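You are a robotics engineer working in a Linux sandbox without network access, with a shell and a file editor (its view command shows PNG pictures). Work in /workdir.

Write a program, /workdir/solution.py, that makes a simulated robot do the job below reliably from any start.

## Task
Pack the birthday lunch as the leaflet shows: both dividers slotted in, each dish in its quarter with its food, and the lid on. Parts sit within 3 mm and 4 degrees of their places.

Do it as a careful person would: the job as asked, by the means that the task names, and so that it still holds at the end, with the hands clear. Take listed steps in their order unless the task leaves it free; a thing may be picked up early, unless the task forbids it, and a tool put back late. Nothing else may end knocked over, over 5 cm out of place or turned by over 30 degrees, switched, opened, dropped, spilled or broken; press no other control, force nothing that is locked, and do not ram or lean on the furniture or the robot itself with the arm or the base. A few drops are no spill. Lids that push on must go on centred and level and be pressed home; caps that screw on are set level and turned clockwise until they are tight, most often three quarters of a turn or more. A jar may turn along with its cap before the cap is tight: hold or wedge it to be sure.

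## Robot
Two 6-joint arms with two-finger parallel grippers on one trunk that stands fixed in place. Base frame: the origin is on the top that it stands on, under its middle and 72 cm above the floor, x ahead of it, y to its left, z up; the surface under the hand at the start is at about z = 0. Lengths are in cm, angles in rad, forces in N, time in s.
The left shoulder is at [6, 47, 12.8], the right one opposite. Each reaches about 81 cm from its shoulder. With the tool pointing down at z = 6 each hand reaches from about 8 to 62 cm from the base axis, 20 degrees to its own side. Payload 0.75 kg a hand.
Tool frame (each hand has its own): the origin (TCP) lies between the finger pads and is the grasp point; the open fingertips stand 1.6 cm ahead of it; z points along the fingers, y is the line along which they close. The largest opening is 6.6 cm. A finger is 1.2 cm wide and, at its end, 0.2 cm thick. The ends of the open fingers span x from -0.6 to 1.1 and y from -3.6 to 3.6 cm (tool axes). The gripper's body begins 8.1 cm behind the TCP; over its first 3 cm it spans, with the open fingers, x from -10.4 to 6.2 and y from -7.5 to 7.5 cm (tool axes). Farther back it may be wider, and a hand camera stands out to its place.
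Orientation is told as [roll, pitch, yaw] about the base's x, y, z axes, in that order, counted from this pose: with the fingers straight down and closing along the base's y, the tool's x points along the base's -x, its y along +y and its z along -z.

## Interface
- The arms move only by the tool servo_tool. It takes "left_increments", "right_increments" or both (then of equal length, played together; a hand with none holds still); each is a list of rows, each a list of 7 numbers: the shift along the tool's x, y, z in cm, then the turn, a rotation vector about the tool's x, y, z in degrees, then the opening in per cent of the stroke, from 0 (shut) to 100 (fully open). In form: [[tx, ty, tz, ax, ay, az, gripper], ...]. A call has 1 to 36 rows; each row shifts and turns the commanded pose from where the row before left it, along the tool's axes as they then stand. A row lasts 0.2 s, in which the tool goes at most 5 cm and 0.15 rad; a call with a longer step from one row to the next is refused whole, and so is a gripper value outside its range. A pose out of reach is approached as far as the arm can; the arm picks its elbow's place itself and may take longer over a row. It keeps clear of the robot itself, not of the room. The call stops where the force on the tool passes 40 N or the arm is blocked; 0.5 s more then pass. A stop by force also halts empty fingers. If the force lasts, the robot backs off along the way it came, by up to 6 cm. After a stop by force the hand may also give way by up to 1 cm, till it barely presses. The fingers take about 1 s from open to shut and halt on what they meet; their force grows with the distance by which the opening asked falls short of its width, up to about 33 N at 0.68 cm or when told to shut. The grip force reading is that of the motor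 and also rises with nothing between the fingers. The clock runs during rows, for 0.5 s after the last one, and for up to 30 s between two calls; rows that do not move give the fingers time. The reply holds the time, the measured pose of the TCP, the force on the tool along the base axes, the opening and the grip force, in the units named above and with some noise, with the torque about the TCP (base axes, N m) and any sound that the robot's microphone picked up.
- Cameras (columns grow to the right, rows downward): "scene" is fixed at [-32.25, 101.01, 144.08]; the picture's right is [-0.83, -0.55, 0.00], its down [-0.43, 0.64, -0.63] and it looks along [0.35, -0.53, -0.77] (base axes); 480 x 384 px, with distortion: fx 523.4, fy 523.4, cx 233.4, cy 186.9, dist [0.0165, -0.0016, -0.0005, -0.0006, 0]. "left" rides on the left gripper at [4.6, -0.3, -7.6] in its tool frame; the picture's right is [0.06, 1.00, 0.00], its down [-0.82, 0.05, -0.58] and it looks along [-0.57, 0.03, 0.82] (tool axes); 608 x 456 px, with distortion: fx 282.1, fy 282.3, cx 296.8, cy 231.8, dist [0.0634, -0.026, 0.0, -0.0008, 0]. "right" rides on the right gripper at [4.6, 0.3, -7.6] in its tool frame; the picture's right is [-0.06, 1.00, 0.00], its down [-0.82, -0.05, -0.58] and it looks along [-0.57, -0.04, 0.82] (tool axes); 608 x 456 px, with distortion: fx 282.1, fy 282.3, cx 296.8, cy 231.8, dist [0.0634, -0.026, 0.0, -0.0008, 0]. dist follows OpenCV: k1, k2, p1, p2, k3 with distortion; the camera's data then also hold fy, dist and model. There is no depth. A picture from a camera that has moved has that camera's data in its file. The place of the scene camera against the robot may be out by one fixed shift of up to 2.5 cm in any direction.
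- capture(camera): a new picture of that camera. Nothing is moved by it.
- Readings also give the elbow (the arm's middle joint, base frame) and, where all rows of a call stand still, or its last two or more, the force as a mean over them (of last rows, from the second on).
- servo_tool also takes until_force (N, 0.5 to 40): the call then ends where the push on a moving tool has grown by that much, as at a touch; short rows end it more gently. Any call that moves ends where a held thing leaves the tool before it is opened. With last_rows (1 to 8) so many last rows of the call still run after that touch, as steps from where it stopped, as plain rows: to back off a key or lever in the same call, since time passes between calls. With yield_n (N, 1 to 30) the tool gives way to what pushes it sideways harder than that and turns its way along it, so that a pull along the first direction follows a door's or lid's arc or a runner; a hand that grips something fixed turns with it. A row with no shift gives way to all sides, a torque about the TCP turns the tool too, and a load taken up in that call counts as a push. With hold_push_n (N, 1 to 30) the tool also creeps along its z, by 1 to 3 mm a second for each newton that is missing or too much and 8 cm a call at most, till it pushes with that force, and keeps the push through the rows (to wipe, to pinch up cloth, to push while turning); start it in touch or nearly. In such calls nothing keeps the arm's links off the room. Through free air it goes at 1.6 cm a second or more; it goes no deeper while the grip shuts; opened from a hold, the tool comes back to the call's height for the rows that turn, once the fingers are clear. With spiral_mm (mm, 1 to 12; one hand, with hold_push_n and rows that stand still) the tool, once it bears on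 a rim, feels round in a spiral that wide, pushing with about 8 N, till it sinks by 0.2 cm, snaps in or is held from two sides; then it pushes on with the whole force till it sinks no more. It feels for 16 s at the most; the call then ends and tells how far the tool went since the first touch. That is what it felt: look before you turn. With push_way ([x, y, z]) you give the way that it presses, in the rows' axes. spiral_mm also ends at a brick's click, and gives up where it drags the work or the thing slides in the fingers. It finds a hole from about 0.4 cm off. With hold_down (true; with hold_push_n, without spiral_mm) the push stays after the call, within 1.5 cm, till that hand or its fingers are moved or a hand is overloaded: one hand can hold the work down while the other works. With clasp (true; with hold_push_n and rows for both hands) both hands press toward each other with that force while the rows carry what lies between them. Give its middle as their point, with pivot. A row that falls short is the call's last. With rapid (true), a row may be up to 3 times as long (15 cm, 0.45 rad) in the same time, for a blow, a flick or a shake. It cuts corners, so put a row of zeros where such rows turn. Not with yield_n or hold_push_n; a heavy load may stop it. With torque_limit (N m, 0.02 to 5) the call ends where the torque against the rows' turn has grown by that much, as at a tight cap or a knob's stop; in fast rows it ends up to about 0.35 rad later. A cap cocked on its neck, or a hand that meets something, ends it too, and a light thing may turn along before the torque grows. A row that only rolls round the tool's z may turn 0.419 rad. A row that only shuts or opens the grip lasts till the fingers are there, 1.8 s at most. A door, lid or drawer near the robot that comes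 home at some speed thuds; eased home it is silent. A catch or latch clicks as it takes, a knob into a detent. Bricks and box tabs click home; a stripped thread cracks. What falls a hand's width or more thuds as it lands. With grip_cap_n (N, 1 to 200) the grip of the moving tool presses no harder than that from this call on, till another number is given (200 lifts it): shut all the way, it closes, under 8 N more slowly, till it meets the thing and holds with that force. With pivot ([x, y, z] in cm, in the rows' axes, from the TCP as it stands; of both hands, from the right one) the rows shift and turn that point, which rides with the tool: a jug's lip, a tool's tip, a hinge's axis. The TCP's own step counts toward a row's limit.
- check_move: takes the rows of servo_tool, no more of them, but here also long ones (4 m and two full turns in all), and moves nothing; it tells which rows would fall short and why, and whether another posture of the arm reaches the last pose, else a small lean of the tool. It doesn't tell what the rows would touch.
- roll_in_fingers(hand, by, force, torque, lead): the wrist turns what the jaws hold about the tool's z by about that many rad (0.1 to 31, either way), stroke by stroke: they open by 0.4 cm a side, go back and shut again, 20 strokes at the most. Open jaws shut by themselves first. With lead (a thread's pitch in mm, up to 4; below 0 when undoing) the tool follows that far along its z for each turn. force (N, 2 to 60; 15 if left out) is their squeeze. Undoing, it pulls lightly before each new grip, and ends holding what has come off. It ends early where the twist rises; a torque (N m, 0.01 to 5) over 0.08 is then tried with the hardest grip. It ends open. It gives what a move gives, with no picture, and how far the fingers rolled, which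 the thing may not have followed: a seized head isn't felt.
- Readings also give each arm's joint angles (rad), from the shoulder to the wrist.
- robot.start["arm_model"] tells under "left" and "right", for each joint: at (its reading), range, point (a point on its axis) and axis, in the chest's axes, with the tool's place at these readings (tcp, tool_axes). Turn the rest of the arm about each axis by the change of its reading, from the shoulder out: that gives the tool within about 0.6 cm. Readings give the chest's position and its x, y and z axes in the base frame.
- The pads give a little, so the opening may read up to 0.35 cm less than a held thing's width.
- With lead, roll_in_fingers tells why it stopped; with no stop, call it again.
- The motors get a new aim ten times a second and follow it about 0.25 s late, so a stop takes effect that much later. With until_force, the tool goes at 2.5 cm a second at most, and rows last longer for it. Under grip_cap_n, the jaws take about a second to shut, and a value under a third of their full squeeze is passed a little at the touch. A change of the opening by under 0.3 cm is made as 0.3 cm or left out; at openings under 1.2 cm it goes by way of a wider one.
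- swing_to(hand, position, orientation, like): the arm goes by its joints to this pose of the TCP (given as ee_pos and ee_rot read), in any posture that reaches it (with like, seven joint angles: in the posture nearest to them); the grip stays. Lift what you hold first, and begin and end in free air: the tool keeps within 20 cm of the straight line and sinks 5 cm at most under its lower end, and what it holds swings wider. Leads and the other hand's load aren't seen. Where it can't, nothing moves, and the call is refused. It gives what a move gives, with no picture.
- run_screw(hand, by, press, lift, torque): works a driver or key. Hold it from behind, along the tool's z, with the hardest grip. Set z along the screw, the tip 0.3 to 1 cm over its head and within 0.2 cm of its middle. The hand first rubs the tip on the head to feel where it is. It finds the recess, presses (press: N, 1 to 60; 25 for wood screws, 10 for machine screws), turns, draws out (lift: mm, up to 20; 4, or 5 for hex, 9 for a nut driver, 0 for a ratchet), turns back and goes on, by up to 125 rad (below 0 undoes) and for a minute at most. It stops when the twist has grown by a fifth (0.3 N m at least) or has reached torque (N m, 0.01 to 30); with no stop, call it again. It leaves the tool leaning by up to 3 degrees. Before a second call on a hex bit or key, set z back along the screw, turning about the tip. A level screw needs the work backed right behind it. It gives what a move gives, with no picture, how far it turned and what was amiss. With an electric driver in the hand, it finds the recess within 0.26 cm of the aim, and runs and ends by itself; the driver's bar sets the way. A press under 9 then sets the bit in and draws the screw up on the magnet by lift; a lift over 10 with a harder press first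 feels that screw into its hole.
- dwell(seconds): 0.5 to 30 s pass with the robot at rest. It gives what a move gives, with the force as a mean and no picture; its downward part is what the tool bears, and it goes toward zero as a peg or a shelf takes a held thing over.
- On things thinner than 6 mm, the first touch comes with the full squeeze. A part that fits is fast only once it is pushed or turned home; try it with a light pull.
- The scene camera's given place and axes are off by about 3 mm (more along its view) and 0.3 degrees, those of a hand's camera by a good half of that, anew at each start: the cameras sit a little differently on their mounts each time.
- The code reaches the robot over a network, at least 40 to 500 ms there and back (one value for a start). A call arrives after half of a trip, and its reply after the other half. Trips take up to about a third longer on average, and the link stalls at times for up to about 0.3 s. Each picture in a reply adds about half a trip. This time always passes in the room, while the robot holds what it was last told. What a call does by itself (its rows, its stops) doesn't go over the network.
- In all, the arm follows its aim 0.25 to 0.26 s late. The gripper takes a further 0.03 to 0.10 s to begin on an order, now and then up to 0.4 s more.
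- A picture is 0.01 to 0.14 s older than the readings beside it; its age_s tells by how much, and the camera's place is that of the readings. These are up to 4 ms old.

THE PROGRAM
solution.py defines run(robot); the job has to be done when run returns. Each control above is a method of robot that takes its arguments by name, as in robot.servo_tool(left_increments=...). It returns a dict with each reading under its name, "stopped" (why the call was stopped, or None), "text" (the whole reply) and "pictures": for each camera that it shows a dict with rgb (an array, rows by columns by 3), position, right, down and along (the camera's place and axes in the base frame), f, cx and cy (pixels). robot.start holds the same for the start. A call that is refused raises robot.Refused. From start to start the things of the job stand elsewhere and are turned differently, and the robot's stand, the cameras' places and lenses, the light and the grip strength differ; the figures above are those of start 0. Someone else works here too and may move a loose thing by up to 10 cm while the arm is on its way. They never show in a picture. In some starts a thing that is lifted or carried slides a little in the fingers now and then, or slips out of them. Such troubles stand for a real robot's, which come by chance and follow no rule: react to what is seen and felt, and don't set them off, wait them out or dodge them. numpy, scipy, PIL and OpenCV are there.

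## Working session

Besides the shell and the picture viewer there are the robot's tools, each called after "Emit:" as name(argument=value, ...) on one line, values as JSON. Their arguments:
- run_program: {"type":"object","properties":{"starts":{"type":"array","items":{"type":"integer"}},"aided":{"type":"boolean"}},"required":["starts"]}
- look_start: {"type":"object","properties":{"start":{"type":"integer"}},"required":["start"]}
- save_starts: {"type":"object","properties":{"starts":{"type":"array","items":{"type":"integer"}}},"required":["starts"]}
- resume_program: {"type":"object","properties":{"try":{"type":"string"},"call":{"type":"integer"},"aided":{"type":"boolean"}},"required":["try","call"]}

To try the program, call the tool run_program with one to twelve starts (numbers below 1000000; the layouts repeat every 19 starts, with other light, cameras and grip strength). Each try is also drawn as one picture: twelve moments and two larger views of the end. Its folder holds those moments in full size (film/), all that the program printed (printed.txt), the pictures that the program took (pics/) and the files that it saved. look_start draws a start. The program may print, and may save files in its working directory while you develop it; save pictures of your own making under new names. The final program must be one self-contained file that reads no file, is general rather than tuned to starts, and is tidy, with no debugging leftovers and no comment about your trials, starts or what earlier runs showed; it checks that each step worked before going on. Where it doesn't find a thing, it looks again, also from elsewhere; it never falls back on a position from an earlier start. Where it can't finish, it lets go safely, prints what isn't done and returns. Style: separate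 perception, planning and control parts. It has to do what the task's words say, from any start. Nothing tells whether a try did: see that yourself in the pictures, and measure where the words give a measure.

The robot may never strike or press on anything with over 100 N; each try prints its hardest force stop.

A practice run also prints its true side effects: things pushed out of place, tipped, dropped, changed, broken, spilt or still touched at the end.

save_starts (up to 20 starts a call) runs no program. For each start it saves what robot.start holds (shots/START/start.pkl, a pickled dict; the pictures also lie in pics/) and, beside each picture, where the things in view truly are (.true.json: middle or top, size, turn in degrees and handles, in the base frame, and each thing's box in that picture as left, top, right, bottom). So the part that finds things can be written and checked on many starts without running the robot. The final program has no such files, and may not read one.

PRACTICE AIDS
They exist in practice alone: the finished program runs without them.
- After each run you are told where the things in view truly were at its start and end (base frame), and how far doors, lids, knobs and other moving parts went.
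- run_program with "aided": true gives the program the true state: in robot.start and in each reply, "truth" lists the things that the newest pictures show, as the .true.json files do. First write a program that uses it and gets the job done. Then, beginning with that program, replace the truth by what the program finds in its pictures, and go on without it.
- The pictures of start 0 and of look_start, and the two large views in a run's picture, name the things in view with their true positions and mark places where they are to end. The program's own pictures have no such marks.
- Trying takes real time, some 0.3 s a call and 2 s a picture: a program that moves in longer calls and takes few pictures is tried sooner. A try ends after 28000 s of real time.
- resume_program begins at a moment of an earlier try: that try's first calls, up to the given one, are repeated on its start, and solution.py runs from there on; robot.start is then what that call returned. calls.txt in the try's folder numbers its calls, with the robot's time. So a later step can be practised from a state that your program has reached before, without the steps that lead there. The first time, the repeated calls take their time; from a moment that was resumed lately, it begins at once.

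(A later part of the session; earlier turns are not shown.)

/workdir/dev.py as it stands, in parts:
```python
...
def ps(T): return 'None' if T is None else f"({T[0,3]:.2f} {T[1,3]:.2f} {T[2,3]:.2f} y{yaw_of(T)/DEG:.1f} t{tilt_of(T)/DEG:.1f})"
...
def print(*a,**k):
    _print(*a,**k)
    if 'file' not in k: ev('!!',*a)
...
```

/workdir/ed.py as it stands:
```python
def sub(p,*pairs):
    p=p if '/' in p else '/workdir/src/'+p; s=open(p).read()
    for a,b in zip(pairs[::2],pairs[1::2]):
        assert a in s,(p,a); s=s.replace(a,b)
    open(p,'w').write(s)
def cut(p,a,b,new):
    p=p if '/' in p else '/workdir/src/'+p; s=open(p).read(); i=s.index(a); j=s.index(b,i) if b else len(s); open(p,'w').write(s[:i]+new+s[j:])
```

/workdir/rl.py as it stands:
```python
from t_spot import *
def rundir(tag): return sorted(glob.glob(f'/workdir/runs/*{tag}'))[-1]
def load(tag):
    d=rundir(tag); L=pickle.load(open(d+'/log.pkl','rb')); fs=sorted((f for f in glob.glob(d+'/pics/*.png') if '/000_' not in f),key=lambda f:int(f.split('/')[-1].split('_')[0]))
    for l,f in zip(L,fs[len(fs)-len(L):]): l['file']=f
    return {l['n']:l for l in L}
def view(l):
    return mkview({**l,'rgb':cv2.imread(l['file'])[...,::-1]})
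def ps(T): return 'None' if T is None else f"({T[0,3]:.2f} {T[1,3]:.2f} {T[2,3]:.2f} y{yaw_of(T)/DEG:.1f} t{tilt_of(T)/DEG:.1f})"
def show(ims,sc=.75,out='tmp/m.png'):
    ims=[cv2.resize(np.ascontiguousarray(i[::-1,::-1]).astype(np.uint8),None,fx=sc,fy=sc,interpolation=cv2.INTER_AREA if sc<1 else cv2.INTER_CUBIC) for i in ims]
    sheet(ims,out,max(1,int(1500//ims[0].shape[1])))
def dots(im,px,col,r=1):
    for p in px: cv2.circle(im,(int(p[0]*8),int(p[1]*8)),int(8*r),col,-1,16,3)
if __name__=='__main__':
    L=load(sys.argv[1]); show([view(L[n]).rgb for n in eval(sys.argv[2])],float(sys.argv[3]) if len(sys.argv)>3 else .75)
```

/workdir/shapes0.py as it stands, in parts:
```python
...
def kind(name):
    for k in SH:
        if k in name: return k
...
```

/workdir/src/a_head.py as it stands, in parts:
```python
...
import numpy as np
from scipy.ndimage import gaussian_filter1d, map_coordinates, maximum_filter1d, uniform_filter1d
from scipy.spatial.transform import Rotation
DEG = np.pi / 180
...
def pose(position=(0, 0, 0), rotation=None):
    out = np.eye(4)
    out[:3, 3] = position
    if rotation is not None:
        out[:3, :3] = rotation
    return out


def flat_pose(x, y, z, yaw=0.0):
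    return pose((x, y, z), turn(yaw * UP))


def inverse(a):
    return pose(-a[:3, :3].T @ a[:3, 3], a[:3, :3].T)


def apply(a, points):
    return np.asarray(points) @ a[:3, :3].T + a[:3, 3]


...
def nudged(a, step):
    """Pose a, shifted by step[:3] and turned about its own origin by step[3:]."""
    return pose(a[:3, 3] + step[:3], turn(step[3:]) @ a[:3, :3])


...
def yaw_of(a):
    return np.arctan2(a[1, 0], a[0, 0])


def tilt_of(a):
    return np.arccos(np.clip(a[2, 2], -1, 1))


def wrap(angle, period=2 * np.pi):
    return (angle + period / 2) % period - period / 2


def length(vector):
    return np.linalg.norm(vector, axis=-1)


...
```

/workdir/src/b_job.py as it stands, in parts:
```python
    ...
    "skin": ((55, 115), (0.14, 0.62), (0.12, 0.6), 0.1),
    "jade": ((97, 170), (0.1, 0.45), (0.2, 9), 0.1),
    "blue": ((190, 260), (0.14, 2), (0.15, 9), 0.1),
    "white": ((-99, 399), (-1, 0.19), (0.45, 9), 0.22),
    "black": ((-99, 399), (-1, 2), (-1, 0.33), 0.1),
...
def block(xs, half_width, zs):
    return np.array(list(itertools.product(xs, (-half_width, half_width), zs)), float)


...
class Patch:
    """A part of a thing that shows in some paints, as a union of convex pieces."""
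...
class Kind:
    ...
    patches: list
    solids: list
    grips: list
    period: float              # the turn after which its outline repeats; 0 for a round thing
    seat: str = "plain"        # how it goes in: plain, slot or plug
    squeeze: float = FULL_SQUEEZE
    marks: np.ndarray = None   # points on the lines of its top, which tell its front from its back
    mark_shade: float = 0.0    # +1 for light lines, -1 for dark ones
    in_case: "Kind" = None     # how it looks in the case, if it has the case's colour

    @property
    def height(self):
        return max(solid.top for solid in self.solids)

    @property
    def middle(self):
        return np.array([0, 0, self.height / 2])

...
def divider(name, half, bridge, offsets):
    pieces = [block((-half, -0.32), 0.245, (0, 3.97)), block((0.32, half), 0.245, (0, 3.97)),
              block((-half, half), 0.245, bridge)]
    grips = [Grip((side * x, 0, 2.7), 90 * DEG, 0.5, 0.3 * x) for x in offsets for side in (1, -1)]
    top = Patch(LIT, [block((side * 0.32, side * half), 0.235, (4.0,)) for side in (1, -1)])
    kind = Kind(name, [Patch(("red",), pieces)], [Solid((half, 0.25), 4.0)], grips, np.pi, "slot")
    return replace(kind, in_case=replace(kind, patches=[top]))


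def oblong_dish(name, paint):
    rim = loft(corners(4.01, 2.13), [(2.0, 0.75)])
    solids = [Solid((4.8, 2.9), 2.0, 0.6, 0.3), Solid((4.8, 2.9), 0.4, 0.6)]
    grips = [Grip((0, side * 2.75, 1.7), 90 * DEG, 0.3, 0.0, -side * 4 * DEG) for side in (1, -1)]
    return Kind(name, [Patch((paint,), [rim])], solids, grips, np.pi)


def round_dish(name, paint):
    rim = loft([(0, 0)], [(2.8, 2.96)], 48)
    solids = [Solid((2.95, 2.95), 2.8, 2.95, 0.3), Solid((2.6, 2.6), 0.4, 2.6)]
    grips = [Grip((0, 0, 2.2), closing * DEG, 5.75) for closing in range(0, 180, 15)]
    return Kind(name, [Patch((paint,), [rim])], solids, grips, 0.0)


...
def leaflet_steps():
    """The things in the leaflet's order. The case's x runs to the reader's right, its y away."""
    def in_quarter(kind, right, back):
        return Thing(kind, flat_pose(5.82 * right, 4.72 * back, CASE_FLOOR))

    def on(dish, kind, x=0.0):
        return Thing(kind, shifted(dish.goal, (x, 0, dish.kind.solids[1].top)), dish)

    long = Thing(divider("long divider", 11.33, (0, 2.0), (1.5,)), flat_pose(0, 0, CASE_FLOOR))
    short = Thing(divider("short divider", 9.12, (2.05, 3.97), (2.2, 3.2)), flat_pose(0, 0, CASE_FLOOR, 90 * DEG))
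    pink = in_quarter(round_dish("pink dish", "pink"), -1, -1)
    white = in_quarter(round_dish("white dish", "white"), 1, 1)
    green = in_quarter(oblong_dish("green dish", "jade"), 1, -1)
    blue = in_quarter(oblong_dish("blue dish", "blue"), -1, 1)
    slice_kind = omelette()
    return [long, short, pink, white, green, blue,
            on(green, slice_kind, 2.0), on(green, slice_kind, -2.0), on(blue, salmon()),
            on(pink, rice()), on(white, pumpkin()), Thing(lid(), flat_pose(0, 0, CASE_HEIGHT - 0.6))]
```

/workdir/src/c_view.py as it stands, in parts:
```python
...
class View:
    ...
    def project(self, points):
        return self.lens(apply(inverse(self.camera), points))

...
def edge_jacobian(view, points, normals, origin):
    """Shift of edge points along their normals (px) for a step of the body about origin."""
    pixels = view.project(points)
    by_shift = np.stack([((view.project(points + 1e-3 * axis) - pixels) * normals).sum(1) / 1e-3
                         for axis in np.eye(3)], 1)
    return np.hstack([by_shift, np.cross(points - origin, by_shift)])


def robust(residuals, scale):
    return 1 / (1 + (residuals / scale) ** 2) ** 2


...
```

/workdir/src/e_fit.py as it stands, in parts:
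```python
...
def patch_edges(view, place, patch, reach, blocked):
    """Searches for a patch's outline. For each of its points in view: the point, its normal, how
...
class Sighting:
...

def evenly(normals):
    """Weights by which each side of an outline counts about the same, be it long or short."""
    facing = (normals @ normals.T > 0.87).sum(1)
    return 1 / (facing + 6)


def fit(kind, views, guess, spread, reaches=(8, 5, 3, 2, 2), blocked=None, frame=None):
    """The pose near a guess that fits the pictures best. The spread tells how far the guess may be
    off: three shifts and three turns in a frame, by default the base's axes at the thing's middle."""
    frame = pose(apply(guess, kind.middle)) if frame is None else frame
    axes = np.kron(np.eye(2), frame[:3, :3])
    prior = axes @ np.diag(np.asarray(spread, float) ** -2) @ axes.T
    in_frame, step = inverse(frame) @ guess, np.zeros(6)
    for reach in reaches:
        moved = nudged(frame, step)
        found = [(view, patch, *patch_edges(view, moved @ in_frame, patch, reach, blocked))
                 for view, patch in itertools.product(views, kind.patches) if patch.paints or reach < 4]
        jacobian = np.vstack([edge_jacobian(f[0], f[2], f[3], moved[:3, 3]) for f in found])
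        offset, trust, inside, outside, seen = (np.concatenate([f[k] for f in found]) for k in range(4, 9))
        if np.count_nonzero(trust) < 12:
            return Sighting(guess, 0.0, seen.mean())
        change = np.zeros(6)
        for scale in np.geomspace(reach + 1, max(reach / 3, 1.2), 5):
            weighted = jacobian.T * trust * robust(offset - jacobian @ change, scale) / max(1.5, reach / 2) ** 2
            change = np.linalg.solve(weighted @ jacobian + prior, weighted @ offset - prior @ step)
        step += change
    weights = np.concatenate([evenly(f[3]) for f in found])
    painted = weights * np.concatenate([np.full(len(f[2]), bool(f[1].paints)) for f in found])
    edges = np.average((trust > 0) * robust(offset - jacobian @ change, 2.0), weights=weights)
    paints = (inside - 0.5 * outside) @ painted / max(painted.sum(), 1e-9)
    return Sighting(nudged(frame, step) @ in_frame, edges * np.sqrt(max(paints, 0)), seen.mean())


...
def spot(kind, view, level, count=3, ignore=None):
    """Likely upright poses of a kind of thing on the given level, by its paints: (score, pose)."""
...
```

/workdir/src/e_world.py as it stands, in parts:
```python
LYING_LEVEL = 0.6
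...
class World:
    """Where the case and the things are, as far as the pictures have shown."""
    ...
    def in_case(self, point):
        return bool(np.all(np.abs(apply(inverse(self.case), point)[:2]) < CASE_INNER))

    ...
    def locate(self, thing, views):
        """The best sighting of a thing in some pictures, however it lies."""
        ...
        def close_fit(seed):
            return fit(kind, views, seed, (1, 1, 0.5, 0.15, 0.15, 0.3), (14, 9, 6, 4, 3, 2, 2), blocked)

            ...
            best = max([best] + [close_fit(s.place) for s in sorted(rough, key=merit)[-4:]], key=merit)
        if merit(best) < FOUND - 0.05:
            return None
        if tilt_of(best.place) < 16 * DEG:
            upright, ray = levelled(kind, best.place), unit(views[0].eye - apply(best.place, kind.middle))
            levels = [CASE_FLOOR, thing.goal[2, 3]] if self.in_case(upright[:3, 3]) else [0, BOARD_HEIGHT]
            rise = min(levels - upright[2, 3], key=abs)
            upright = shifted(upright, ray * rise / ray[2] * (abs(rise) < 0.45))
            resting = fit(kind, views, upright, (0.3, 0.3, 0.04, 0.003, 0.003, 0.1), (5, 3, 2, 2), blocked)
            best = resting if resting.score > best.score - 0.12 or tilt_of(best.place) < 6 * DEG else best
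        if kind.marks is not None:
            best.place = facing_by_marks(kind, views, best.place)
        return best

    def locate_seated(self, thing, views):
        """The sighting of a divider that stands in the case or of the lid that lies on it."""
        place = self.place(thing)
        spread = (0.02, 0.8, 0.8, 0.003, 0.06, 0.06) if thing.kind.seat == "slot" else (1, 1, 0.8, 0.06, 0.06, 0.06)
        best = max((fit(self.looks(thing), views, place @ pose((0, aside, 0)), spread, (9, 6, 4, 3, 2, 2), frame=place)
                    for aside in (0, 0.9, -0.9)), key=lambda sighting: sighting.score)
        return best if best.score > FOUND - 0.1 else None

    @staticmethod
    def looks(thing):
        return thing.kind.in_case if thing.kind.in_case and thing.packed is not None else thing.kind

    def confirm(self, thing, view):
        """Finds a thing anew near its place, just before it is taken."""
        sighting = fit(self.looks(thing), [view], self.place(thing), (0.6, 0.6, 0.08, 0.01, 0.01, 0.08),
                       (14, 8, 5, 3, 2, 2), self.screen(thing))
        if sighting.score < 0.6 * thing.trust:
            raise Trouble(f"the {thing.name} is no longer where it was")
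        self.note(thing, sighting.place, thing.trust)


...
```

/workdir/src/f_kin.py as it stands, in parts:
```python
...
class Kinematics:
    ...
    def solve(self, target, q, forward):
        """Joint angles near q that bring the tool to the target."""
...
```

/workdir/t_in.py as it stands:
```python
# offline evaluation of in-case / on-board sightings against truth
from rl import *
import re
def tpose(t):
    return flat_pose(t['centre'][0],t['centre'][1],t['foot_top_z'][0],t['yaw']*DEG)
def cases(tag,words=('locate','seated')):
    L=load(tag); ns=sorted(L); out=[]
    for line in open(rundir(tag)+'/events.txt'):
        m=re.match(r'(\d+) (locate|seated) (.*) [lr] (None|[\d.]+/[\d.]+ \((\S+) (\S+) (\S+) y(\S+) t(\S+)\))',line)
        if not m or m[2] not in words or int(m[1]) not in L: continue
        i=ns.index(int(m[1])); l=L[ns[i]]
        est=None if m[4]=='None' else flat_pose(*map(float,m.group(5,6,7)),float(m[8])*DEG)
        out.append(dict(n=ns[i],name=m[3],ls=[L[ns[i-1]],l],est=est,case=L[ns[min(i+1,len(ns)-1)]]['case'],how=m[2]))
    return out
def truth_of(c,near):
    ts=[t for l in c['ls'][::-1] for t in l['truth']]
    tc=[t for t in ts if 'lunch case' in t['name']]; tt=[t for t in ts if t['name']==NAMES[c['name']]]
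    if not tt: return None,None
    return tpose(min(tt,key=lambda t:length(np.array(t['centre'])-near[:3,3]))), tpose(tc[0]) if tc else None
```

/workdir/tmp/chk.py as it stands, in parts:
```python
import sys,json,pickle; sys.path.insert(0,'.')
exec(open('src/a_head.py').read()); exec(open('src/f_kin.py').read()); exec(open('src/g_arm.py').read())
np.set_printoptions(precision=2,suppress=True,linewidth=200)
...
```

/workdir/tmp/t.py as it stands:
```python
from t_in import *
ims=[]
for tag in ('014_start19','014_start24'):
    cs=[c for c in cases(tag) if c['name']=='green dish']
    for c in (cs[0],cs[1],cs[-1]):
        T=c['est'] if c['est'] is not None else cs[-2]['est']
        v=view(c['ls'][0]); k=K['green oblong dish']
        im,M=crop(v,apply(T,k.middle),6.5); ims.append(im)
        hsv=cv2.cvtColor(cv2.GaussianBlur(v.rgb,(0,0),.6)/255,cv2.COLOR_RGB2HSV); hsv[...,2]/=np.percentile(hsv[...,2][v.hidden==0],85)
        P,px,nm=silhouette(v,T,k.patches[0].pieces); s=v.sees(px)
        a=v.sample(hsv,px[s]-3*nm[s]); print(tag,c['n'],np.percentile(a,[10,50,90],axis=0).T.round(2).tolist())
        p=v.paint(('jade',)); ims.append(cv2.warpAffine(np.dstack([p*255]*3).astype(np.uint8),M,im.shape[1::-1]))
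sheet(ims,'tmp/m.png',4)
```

View /workdir/tmp/m.png

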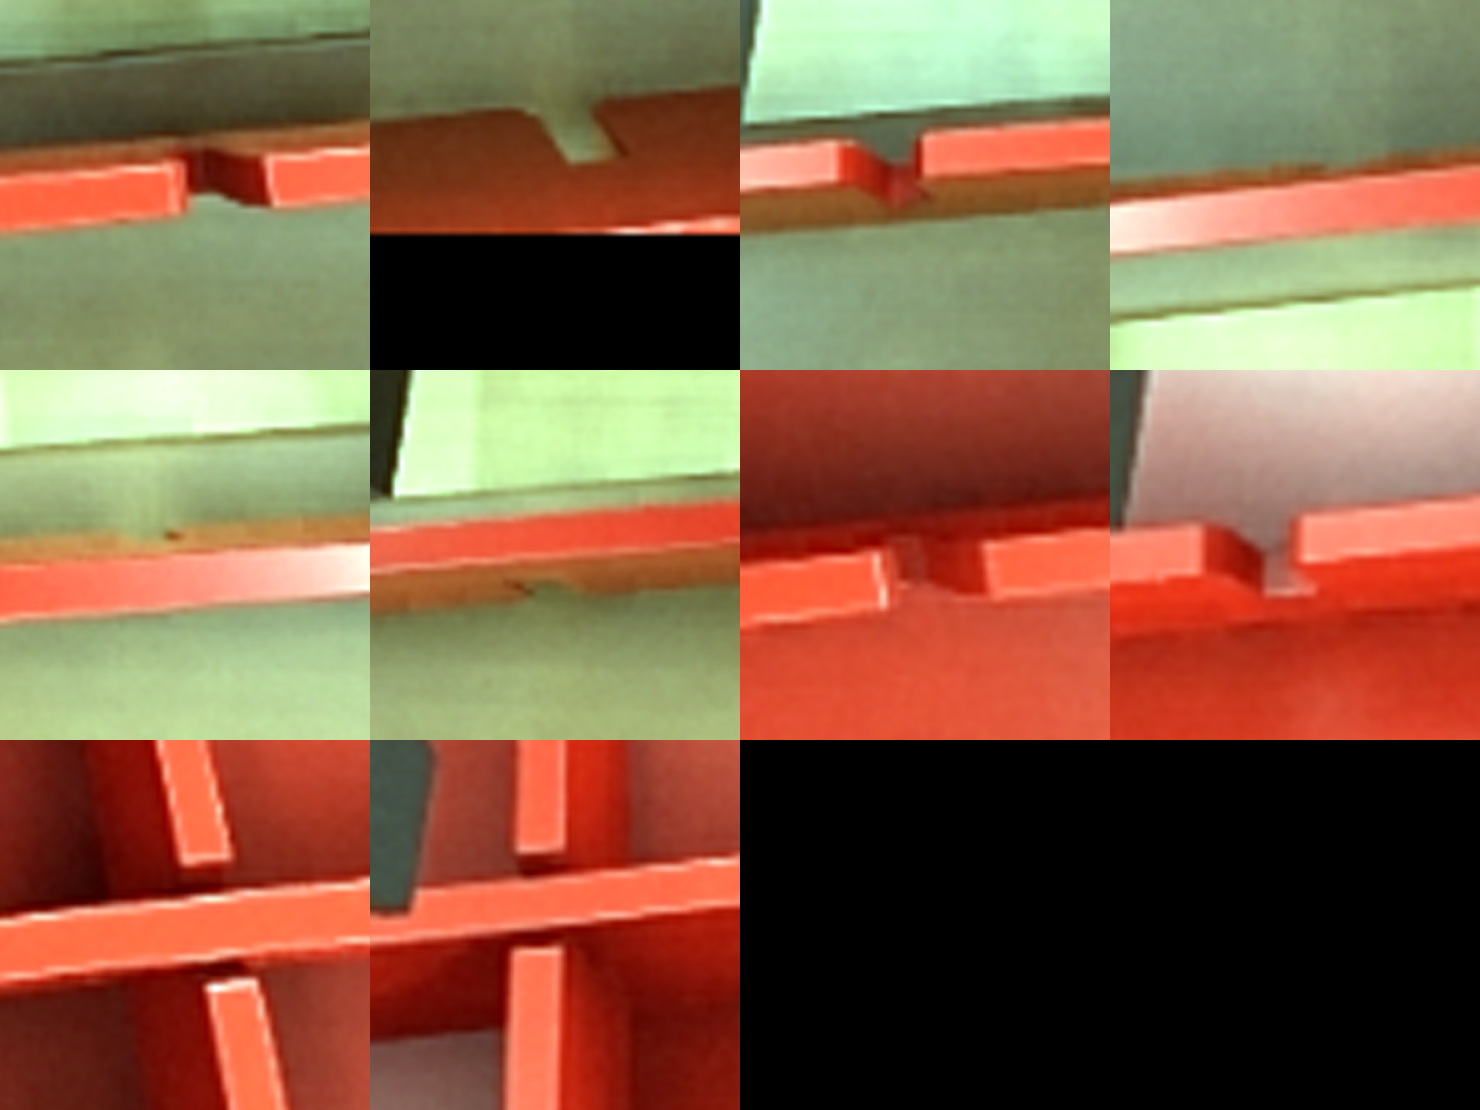

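```bash
cd /workdir && sed -i "s/T=c\['est'\] if c\['est'\] is not None else cs\[-2\]\['est'\]/T=[d['est'] for d in cs if d['n']<=c['n'] and d['est'] is not None][-1]/; s/for c in (cs\[0\],cs\[1\],cs\[-1\])/for c in (cs[1],cs[-1] if '24' in tag else [d for d in cs if d['est'] is None][0])/" tmp/t.py && ./py tmp/t.py
```

```text
014_start19 336 [[15.24, 96.87, 109.83], [0.22, 0.26, 0.88], [0.13, 0.77, 0.88]]
014_start19 934 [[85.67, 92.37, 97.04], [0.2, 0.23, 0.29], [0.56, 0.65, 0.87]]
014_start24 499 [[114.38, 130.73, 139.74], [0.08, 0.19, 0.22], [0.75, 0.95, 1.12]]
014_start24 1236 [[89.67, 126.37, 141.32], [0.13, 0.17, 0.22], [0.51, 0.66, 0.88]]
```

View /workdir/tmp/m.png

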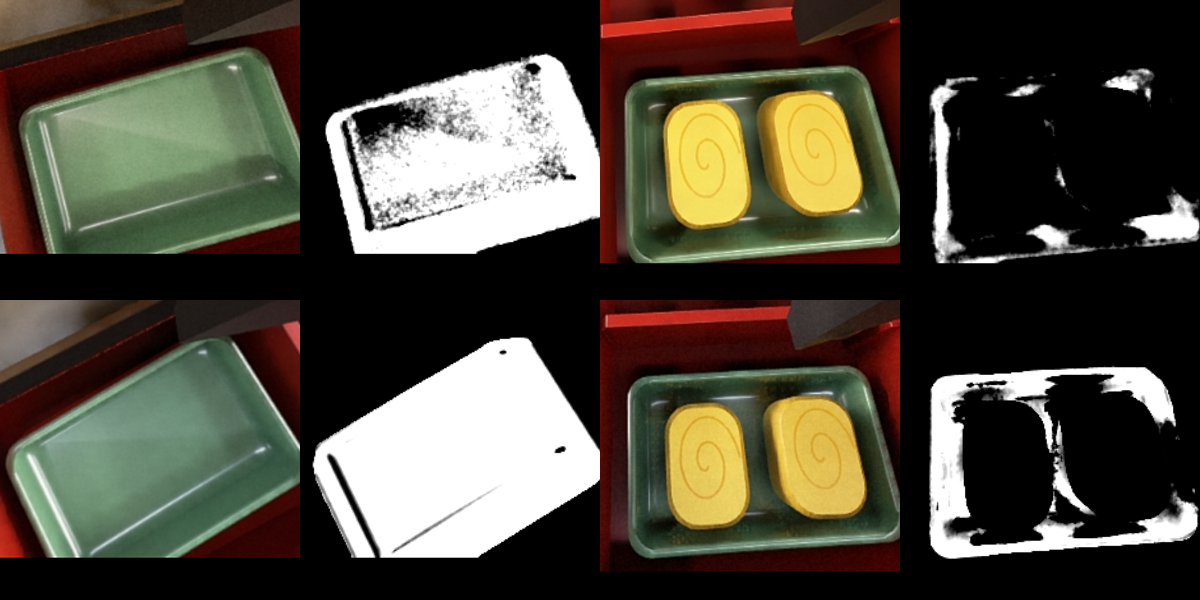

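```bash
cd /workdir && cat > tmp/e.py <<'EOF'
from ed import *
sub('b_job.py',
'''    "jade": ((97, 170), (0.1, 0.45), (0.2, 9), 0.1),
''','''    "jade": ((97, 170), (0.1, 0.45), (0.2, 9), 0.1),
    "greenish": ((58, 200), (0.02, 0.6), (0.12, 9), 0.1),
''',
'''    in_case: "Kind" = None     # how it looks in the case, if it has the case's colour''',
'''    in_case: "Kind" = None     # how it looks in the red case, if that differs''',
'''    pieces = [block((-half, -0.32), 0.245, (0, 3.97)), block((0.32, half), 0.245, (0, 3.97)),
              block((-half, half), 0.245, bridge)]
''','''    pieces = [block((side * 0.4, side * half), 0.245, (0, 3.97)) for side in (1, -1)]
    pieces.append(block((-half, half), 0.245, bridge))
''',
'side * 0.32, side * half), 0.235','side * 0.48, side * half), 0.235',
'def oblong_dish(name, paint):','def oblong_dish(name, paint, paint_in_case):',
'-side * 4 * DEG','side * 5.5 * DEG',
'''    return Kind(name, [Patch((paint,), [rim])], solids, grips, np.pi)
''','''    kind = Kind(name, [Patch((paint,), [rim])], solids, grips, np.pi)
    return replace(kind, in_case=replace(kind, patches=[Patch((paint_in_case,), [rim])]))
''',
'oblong_dish("green dish", "jade")','oblong_dish("green dish", "jade", "greenish")',
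'oblong_dish("blue dish", "blue")','oblong_dish("blue dish", "blue", "blue")')
cut('e_fit.py','def fit(kind','    weights = np.concatenate([evenly','''def fit(kind, views, guess, spread, reaches=(8, 5, 3, 2, 2), blocked=None, frame=None):
    """The pose near a guess that fits the pictures best. The spread tells how far the guess may be
    off: three shifts and three turns in a frame, by default the base's axes at the thing's middle.
    A seventh unknown is by how many pixels blur and glare widen the outline."""
    frame = pose(apply(guess, kind.middle)) if frame is None else frame
    axes = block_diag(frame[:3, :3], frame[:3, :3], 1)
    prior = axes @ np.diag(np.r_[spread, FAT] ** -2) @ axes.T
    in_frame, step = inverse(frame) @ guess, np.zeros(6)
    for reach in reaches:
        moved = nudged(frame, step)
        found = [(view, patch, *patch_edges(view, moved @ in_frame, patch, reach, blocked))
                 for view, patch in itertools.product(views, kind.patches) if patch.paints or reach < 4]
        jacobian = np.vstack([edge_jacobian(f[0], f[2], f[3], moved[:3, 3]) for f in found])
        jacobian = np.c_[jacobian, np.ones(len(jacobian))]
        offset, trust, inside, outside, seen = (np.concatenate([f[k] for f in found]) for k in range(4, 9))
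        if np.count_nonzero(trust) < 12:
            return Sighting(guess, 0.0, seen.mean())
        change = np.zeros(7)
        for scale in np.geomspace(reach + 1, max(reach / 3, 1.2), 5):
            weighted = jacobian.T * trust * robust(offset - jacobian @ change, scale) / max(1.5, reach / 2) ** 2
            change = np.linalg.solve(weighted @ jacobian + prior, weighted @ offset - prior @ np.r_[step, 0])
        step += change[:6]
    LAST[:] = change
''')
sub('e_fit.py','def evenly(','FAT=0.4\nLAST=np.zeros(7)\ndef evenly(')
sub('a_head.py','from scipy.ndimage','from scipy.linalg import block_diag\nfrom scipy.ndimage')
sub('e_world.py',
'''    @staticmethod
    def looks(thing):
        return thing.kind.in_case if thing.kind.in_case and thing.packed is not None else thing.kind
''','''    def looks(self, kind, place):
        return kind.in_case if kind.in_case and self.in_case(place[:3, 3]) else kind
''',
'return fit(kind, views, seed, (1, 1, 0.5, 0.15, 0.15, 0.3), (14, 9, 6, 4, 3, 2, 2), blocked)',
'return fit(self.looks(kind, seed), views, seed, (1, 1, 0.5, 0.15, 0.15, 0.3), (14, 9, 6, 4, 3, 2, 2), blocked)',
'resting = fit(kind, views, upright, (0.3, 0.3, 0.04, 0.003, 0.003, 0.1), (5, 3, 2, 2), blocked)',
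'resting = fit(self.looks(kind, upright), views, upright, (0.3, 0.3, 0.02, 0.003, 0.003, 0.1), (5, 3, 2, 2), blocked)',
'fit(self.looks(thing), views, place @','fit(self.looks(thing.kind, place), views, place @',
'fit(self.looks(thing), [view], self.place(thing),','fit(self.looks(thing.kind, self.place(thing)), [view], self.place(thing),')
EOF
./py tmp/e.py; cat >> t_in.py <<'EOF'
class FakeCal:
    kinematics={}
    def __init__(s,case): s.case=case
def mkworld(l,case):
    w=World(FakeCal(case)); w.case_known=True
    for t,(name,place,packed,trust) in zip(w.things,l['things']): t.place,t.packed,t.trust=place,packed,trust
    return w
def pick(w,c):
    ts=[t for t in w.things if t.name==c['name']]
    if len(ts)==1: return ts[0]
    if c['est'] is None: return None
    return min(ts,key=lambda t:99 if t.place is None else length(w.place(t)[:3,3]-c['est'][:3,3]))
def evaluate(tags,names=None,incase=True,quiet=False):
    from collections import defaultdict
    R=defaultdict(list)
    for tag in tags:
        for c in cases(tag):
            if names and not any(n in c['name'] for n in names): continue
            w=mkworld(c['ls'][1],c['case']); t=pick(w,c)
            if t is None or t.place is None or (t.packed is not None)!=incase: continue
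            vs=[view(l) for l in c['ls']]
            s=w.locate_seated(t,vs) if c['how']=='seated' else w.locate(t,vs)
            if s is None: print(tag,c['n'],c['name'],None); continue
            T,C=truth_of(c,s.place)
            if T is None or C is None and incase: continue
            if incase:
                if abs(wrap(yaw_of(C)-yaw_of(c['case'])))>2: C=C@flat_pose(0,0,0,np.pi)
                a,b=inverse(c['case'])@s.place,inverse(C)@T
            else: a,b=s.place,T
            e=np.r_[a[:3,3]-b[:3,3],wrap(yaw_of(a)-yaw_of(b),t.kind.period or 1e-9)/DEG,tilt_of(a)/DEG,s.score,s.seen,LAST[6]]
            R[tag,c['name']].append(e)
            if not quiet: print(tag,c['n'],c['name'],e)
    for k,v in R.items(): print(k[0][-7:],k[1].ljust(13),len(v),'mean',np.mean(v,0),'sd',np.std(v,0)[:4],'min',np.min(v,0)[5].round(2))
EOF
cat > tmp/t.py <<'EOF'
from t_in import *
evaluate(('014_start19','014_start24'),quiet=True)
EOF
time ./py tmp/t.py
```

```text
start19 long divider  1 mean [-0.12  0.03  0.34  0.15  0.34  0.77  0.97 -0.21] sd [0. 0. 0. 0.] min 0.77
start19 short divider 1 mean [ 0.01 -0.09  0.15  0.18  0.11  0.64  0.95  0.31] sd [0. 0. 0. 0.] min 0.64
start19 pink dish     3 mean [ 0.05 -0.04  0.04  0.    0.04  0.75  0.86  0.31] sd [0.03 0.07 0.01 0.  ] min 0.69
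start19 white dish    2 mean [0.04 0.06 0.05 0.   0.05 0.84 0.87 0.61] sd [0.03 0.04 0.   0.  ] min 0.81
start19 green dish    5 mean [0.06 0.02 0.04 0.31 0.05 0.92 0.89 0.72] sd [0.03 0.07 0.01 0.11] min 0.89
start19 blue dish     1 mean [ 0.07 -0.05  0.03  0.34  0.03  0.63  0.78  0.35] sd [0. 0. 0. 0.] min 0.63
start19 omelette      8 mean [ 0.09 -0.03  0.01 -0.15  0.02  0.85  0.95 -0.02] sd [0.02 0.02 0.   0.39] min 0.8
start19 salmon        2 mean [-0.01 -0.09  0.02 -0.51  0.02  0.82  0.96 -0.16] sd [0.03 0.02 0.   0.03] min 0.81
start19 rice          2 mean [ 0.08 -0.06  0.03  0.02  0.05  0.8   0.97  0.28] sd [0.   0.01 0.01 0.23] min 0.8
start19 pumpkin       3 mean [ 0.07 -0.02  0.02  0.17  0.02  0.63  0.95  0.24] sd [0.04 0.03 0.01 0.5 ] min 0.62
start24 long divider  2 mean [ 0.18  0.08  0.27  0.    0.2   0.66  0.99 -0.06] sd [0.24 0.02 0.22 0.07] min 0.64
start24 short divider 2 mean [-0.   -0.06  0.31 -0.02  0.41  0.62  0.95  0.  ] sd [0.03 0.08 0.07 0.03] min 0.62
start24 pink dish     4 mean [ 0.02 -0.05  0.04  0.    0.03  0.76  0.88  0.56] sd [0.05 0.02 0.01 0.  ] min 0.58
start24 white dish    2 mean [ 0.02 -0.    0.02 -0.    0.06  0.82  0.86  0.51] sd [0.04 0.01 0.   0.  ] min 0.81
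start24 green dish    4 mean [-0.01 -0.02  0.02  0.45  0.04  0.8   0.88  0.65] sd [0.03 0.04 0.01 0.1 ] min 0.78
start24 blue dish     4 mean [-0.05 -0.    0.01  0.48  0.03  0.74  0.85  0.28] sd [0.01 0.03 0.01 0.1 ] min 0.72
start24 omelette      8 mean [ 0.02 -0.04  0.01 -0.2   0.02  0.79  0.96 -0.25] sd [0.04 0.01 0.01 0.56] min 0.71
start24 salmon        2 mean [ 0.01 -0.08  0.02 -0.75  0.02  0.68  0.94  0.02] sd [0.   0.01 0.   0.04] min 0.66
start24 rice          9 mean [-0.01 -0.06  0.04  0.09  0.03  0.8   0.96  0.35] sd [0.02 0.04 0.01 0.22] min 0.78
start24 pumpkin       4 mean [ 0.05 -0.04  0.03 -0.16  0.02  0.6   0.95  0.3 ] sd [0.02 0.03 0.   0.05] min 0.55
start24 lid           1 mean [-0.05  0.05  0.08 -0.09  0.22  0.7   0.73 -0.15] sd [0. 0. 0. 0.] min 0.7
real	0m30.937s
user	0m30.528s
sys	0m0.552s
```

```bash
cd /workdir && cat > tmp/e.py <<'EOF'
from ed import *
sub('b_job.py','[(2.0, 0.75)]','[(2.0, 0.78)]','[(2.8, 2.96)]','[(2.8, 2.985)]')
EOF
./py tmp/e.py; cat > tmp/t.py <<'EOF'
from t_in import *
import t_in,crops
evaluate(('014_start19','014_start24'),incase=False,quiet=True)
evaluate(('014_start24',),['divider'],incase=False)
EOF
time ./py tmp/t.py;  grep -v inhand runs/014_start24/events.txt | cut -c1-150 | head -40
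```

```text
start19 long divider  1 mean [ 0.28 -0.06 -0.04  1.15  0.13  0.65  0.98  0.24] sd [0. 0. 0. 0.] min 0.65
start19 short divider 2 mean [0.22 0.13 0.02 0.59 0.05 0.74 0.98 0.07] sd [0.04 0.01 0.01 0.08] min 0.73
start19 pink dish     1 mean [-0.21  0.17  0.02  0.    0.06  0.71  0.83  0.02] sd [0. 0. 0. 0.] min 0.71
start19 white dish    2 mean [-0.15  0.01  0.03 -0.    0.03  0.67  0.88  0.18] sd [0.2  0.1  0.01 0.  ] min 0.53
start19 green dish    1 mean [-0.2   0.23  0.02  0.44  0.05  0.61  0.79 -0.5 ] sd [0. 0. 0. 0.] min 0.61
start19 blue dish     1 mean [-0.41  0.22  0.04  0.67  0.06  0.72  0.78  0.82] sd [0. 0. 0. 0.] min 0.72
start19 omelette      3 mean [-0.26 -0.06  0.02  1.05  0.03  0.81  0.99  0.08] sd [0.17 0.06 0.   0.33] min 0.69
start19 salmon        1 mean [-0.43 -0.05  0.01 -0.24  0.01  0.79  0.93  0.42] sd [0. 0. 0. 0.] min 0.79
start19 rice          1 mean [-0.47  0.09  0.06  0.64  0.04  0.74  1.    0.39] sd [0. 0. 0. 0.] min 0.74
start19 pumpkin       1 mean [-0.57  0.13  0.02  1.04  0.04  0.49  1.    0.33] sd [0. 0. 0. 0.] min 0.49
start24 long divider  2 mean [ 0.31 -0.16  0.37 -0.02  0.08  0.71  0.98 -0.18] sd [0.1  0.01 0.33 0.62] min 0.67
start24 short divider 1 mean [ 0.35 -0.12  0.04 -0.35  0.18  0.67  0.95  0.41] sd [0. 0. 0. 0.] min 0.67
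start24 pink dish     1 mean [ 0.41 -0.1   0.02 -0.    0.03  0.72  0.84 -0.01] sd [0. 0. 0. 0.] min 0.72
start24 white dish    2 mean [ 0.54 -0.15  0.01 -0.    0.01  0.87  0.9  -0.05] sd [0.01 0.01 0.03 0.  ] min 0.8
start24 green dish    1 mean [ 0.53 -0.26  0.03  0.25  0.07  0.65  0.8  -0.4 ] sd [0. 0. 0. 0.] min 0.65
start24 blue dish     1 mean [ 0.46 -0.14  0.02 -0.09  0.03  0.84  0.77 -0.22] sd [0. 0. 0. 0.] min 0.84
start24 omelette      5 mean [ 0.47 -0.05  0.   -0.42  0.03  0.83  0.94 -0.25] sd [0.02 0.04 0.   0.49] min 0.79
start24 salmon        1 mean [ 0.51 -0.09  0.01 -1.18  0.02  0.72  0.89 -0.11] sd [0. 0. 0. 0.] min 0.72
start24 rice          1 mean [ 0.49 -0.1   0.04 -0.03  0.01  0.75  1.    0.4 ] sd [0. 0. 0. 0.] min 0.75
start24 pumpkin       2 mean [ 0.44 -0.08  0.01 -0.2   0.02  0.67  1.   -0.07] sd [0.01 0.   0.   0.2 ] min 0.6
start24 lid           1 mean [ 0.42 -0.01  0.02 -0.06  0.12  0.62  0.73  0.4 ] sd [0. 0. 0. 0.] min 0.62
014_start24 36 long divider [ 0.41 -0.15  0.71 -0.64  0.13  0.67  0.97 -0.21]
014_start24 95 long divider [ 0.21 -0.17  0.04  0.59  0.03  0.74  0.99 -0.14]
014_start24 203 short divider [ 0.35 -0.12  0.04 -0.35  0.18  0.67  0.95  0.41]
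start24 long divider  2 mean [ 0.31 -0.16  0.37 -0.02  0.08  0.71  0.98 -0.18] sd [0.1  0.01 0.33 0.62] min 0.67
start24 short divider 1 mean [ 0.35 -0.12  0.04 -0.35  0.18  0.67  0.95  0.41] sd [0. 0. 0. 0.] min 0.67
36 locate long divider r 0.63/0.97 (28.70 -24.95 1.51 y0.3 t0.2) true(28.3 -24.8 0.8 y1.0 t0)
47   took r goal cost 0.5 pitch 0 w 0.39
74 !! long divider: the long divider did not go all the way down
95 locate long divider r 0.73/0.99 (28.31 -25.07 0.90 y0.6 t0.0) true(28.1 -24.9 0.8 y0.0 t0)
112   took r goal cost 0.7 pitch 6 w 0.39
141   pressed (28.21 -5.18 0.72 y-90.1 t0.4) [-0.2  0.4  0. ] stopped in row 11 (right hand): the force on the tool changed by as much as was asked; t
148 seated long divider r 0.65/0.98 (28.19 -5.26 1.10 y-89.9 t0.3) true(27.9 -5.1 0.6 y-90.0 t0)
148   home False [0.05 0.5  0.08 0.27] (0.05 0.00 1.10 y-0.1 t0.3)
160   took r goal cost 0.7 pitch 6 w 0.39
183 !! long divider: the long divider did not go all the way down
198 seated long divider r 0.63/1.00 (28.05 -5.76 0.68 y-89.8 t0.4) true(27.8 -5.3 0.6 y-90.0 t0)
198   home True [0.42 0.08 0.05 0.39] (0.41 -0.04 0.68 y0.0 t0.4)
203 locate short divider r 0.71/0.94 (28.65 -29.70 0.96 y0.7 t0.1) true(28.3 -29.6 0.8 y1.0 t0)
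212   took r goal cost 0.7 pitch 0 w 0.39
236   pressed (28.02 -5.28 0.83 y0.2 t0.4) [-1.7 -1.   0.3] stopped in row 12 (right hand): the force on the tool changed by as much as was asked; the
243 seated short divider r 0.62/1.00 (28.05 -5.32 1.01 y0.4 t0.3) true(28.0 -5.2 0.6 y0.0 t0)
243   home False [0.05 0.41 0.02 0.3 ] (-0.03 -0.05 1.01 y90.0 t0.3)
255   took r goal cost 0.7 pitch 0 w 0.39
282 !! short divider: the short divider did not go all the way down
295 !! short divider: the right arm stopped: stopped in row 1 (right hand): the force on the tool passed its limit at 40 N (the readings are from afte
300 !! short divider: the right arm stopped: stopped in row 3 (right hand): the force on the tool passed its limit at 40 N (the readings are from afte
317 seated short divider r 0.59/0.91 (28.34 -5.45 0.85 y0.1 t0.6) true(28.1 -5.3 0.6 y0.0 t0)
317   home True [0.07 0.25 0.07 0.62] (-0.07 0.02 0.85 y89.9 t0.6)
322 locate pink dish l 0.71/0.84 (33.21 15.71 0.89 y3.1 t0.0) true(32.8 15.8 0.8 y-102.0 t0)
333   took l goal cost 0.0 pitch 0 w 5.77
359 locate pink dish l 0.53/0.82 (23.56 0.33 0.70 y-3.2 t0.0) true(23.2 0.5 0.6 y164.0 t0)
359   home False [0.22 0.1  0.   0.03] (-5.84 -4.94 0.70 y86.9 t0.0)
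379   took l goal cost 0.0 pitch 0 w 5.66
398 locate pink dish l 0.94/0.86 (23.94 0.33 0.75 y-61.2 t0.0) true(23.5 0.4 0.6 y109.0 t0)
398   home True [0.08 0.15 0.   0.02] (-5.82 -4.64 0.75 y29.0 t0.0)
402 locate white dish l 0.85/0.87 (35.95 27.96 0.94 y-2.3 t0.0) true(35.4 28.1 0.8 y-102.0 t0)
412   took l relay cost 5.0 pitch 0 w 5.77
425 locate white dish r 0.90/0.94 (11.43 0.04 0.02 y-1.7 t0.0) true(10.9 0.2 0.0 y-100.0 t0)
438   took r goal cost 0.0 pitch 0 w 5.5
456 locate white dish r 0.88/0.84 (33.35 -11.40 0.75 y-76.8 t0.0) true(32.9 -11.2 0.6 y-173.0 t0)
456   home True [0.09 0.15 0.   0.02] (5.87 4.79 0.75 y13.3 t0.0)
461 locate green dish l 0.71/0.82 (42.10 17.84 0.87 y78.3 t0.1) true(41.6 18.1 0.8 y-102.0 t0)
473   took l goal cost 6.1 pitch 18 w 0.2
499 locate green dish l 0.68/0.82 (23.91 -11.22 0.66 y-87.7 t0.1) true(23.4 -11.2 0.6 y92.0 t0)
499   home False [0.07 0.06 2.54 0.11] (5.78 -4.67 0.66 y2.5 t0.1)
real	0m28.706s
user	0m29.091s
sys	0m0.306s
```

```bash
cd /workdir && cat >> t_in.py <<'EOF'
def overlay(v,kind,T,reach=3,blocked=None):
    im=v.rgb.astype(np.uint8).copy()
    for pa in kind.patches:
        P,nm,off,tr,_,_,_=patch_edges(v,T,pa,reach,blocked); px=v.project(P)
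        dots(im,px[(tr>0)&(abs(off)<1)],(0,255,255),.6); dots(im,px[(tr>0)&(abs(off)>=1)],(255,255,0),.6); dots(im,px[tr==0],(255,0,255),.6)
    return im
EOF
cat > tmp/t.py <<'EOF'
from t_in import *
c=[c for c in cases('014_start24') if c['n']==36][0]
w=mkworld(c['ls'][1],c['case']); t=pick(w,c); vs=[view(l) for l in c['ls']]; print(ps(t.place))
s=w.locate(t,vs); print(ps(s.place))
show([overlay(v,t.kind,s.place)[20:330] for v in vs],1.2)
for sp in spot(t.kind,vs[0],LYING_LEVEL): 
    s=fit(t.kind,vs,sp[1],(1, 1, 0.5, 0.15, 0.15, 0.3), (14, 9, 6, 4, 3, 2, 2)); print(sp[0],ps(sp[1]),ps(s.place),s.score)
EOF
./py tmp/t.py
```

```text
(28.36 -25.09 0.88 y0.6 t0.6)
(28.71 -24.95 1.51 y0.4 t0.1)
0.7537389993667603 (28.25 -25.03 0.60 y0.0 t0.0) (28.73 -24.95 1.51 y0.4 t0.9) 0.6527880677279992
0.7282918691635132 (30.70 -25.03 0.60 y0.0 t0.0) (28.83 -24.95 1.51 y0.4 t1.0) 0.6369007156798637
0.700408399105072 (25.80 -25.03 0.60 y0.0 t0.0) (27.21 -24.96 1.48 y0.4 t0.8) 0.48308047963236656
```

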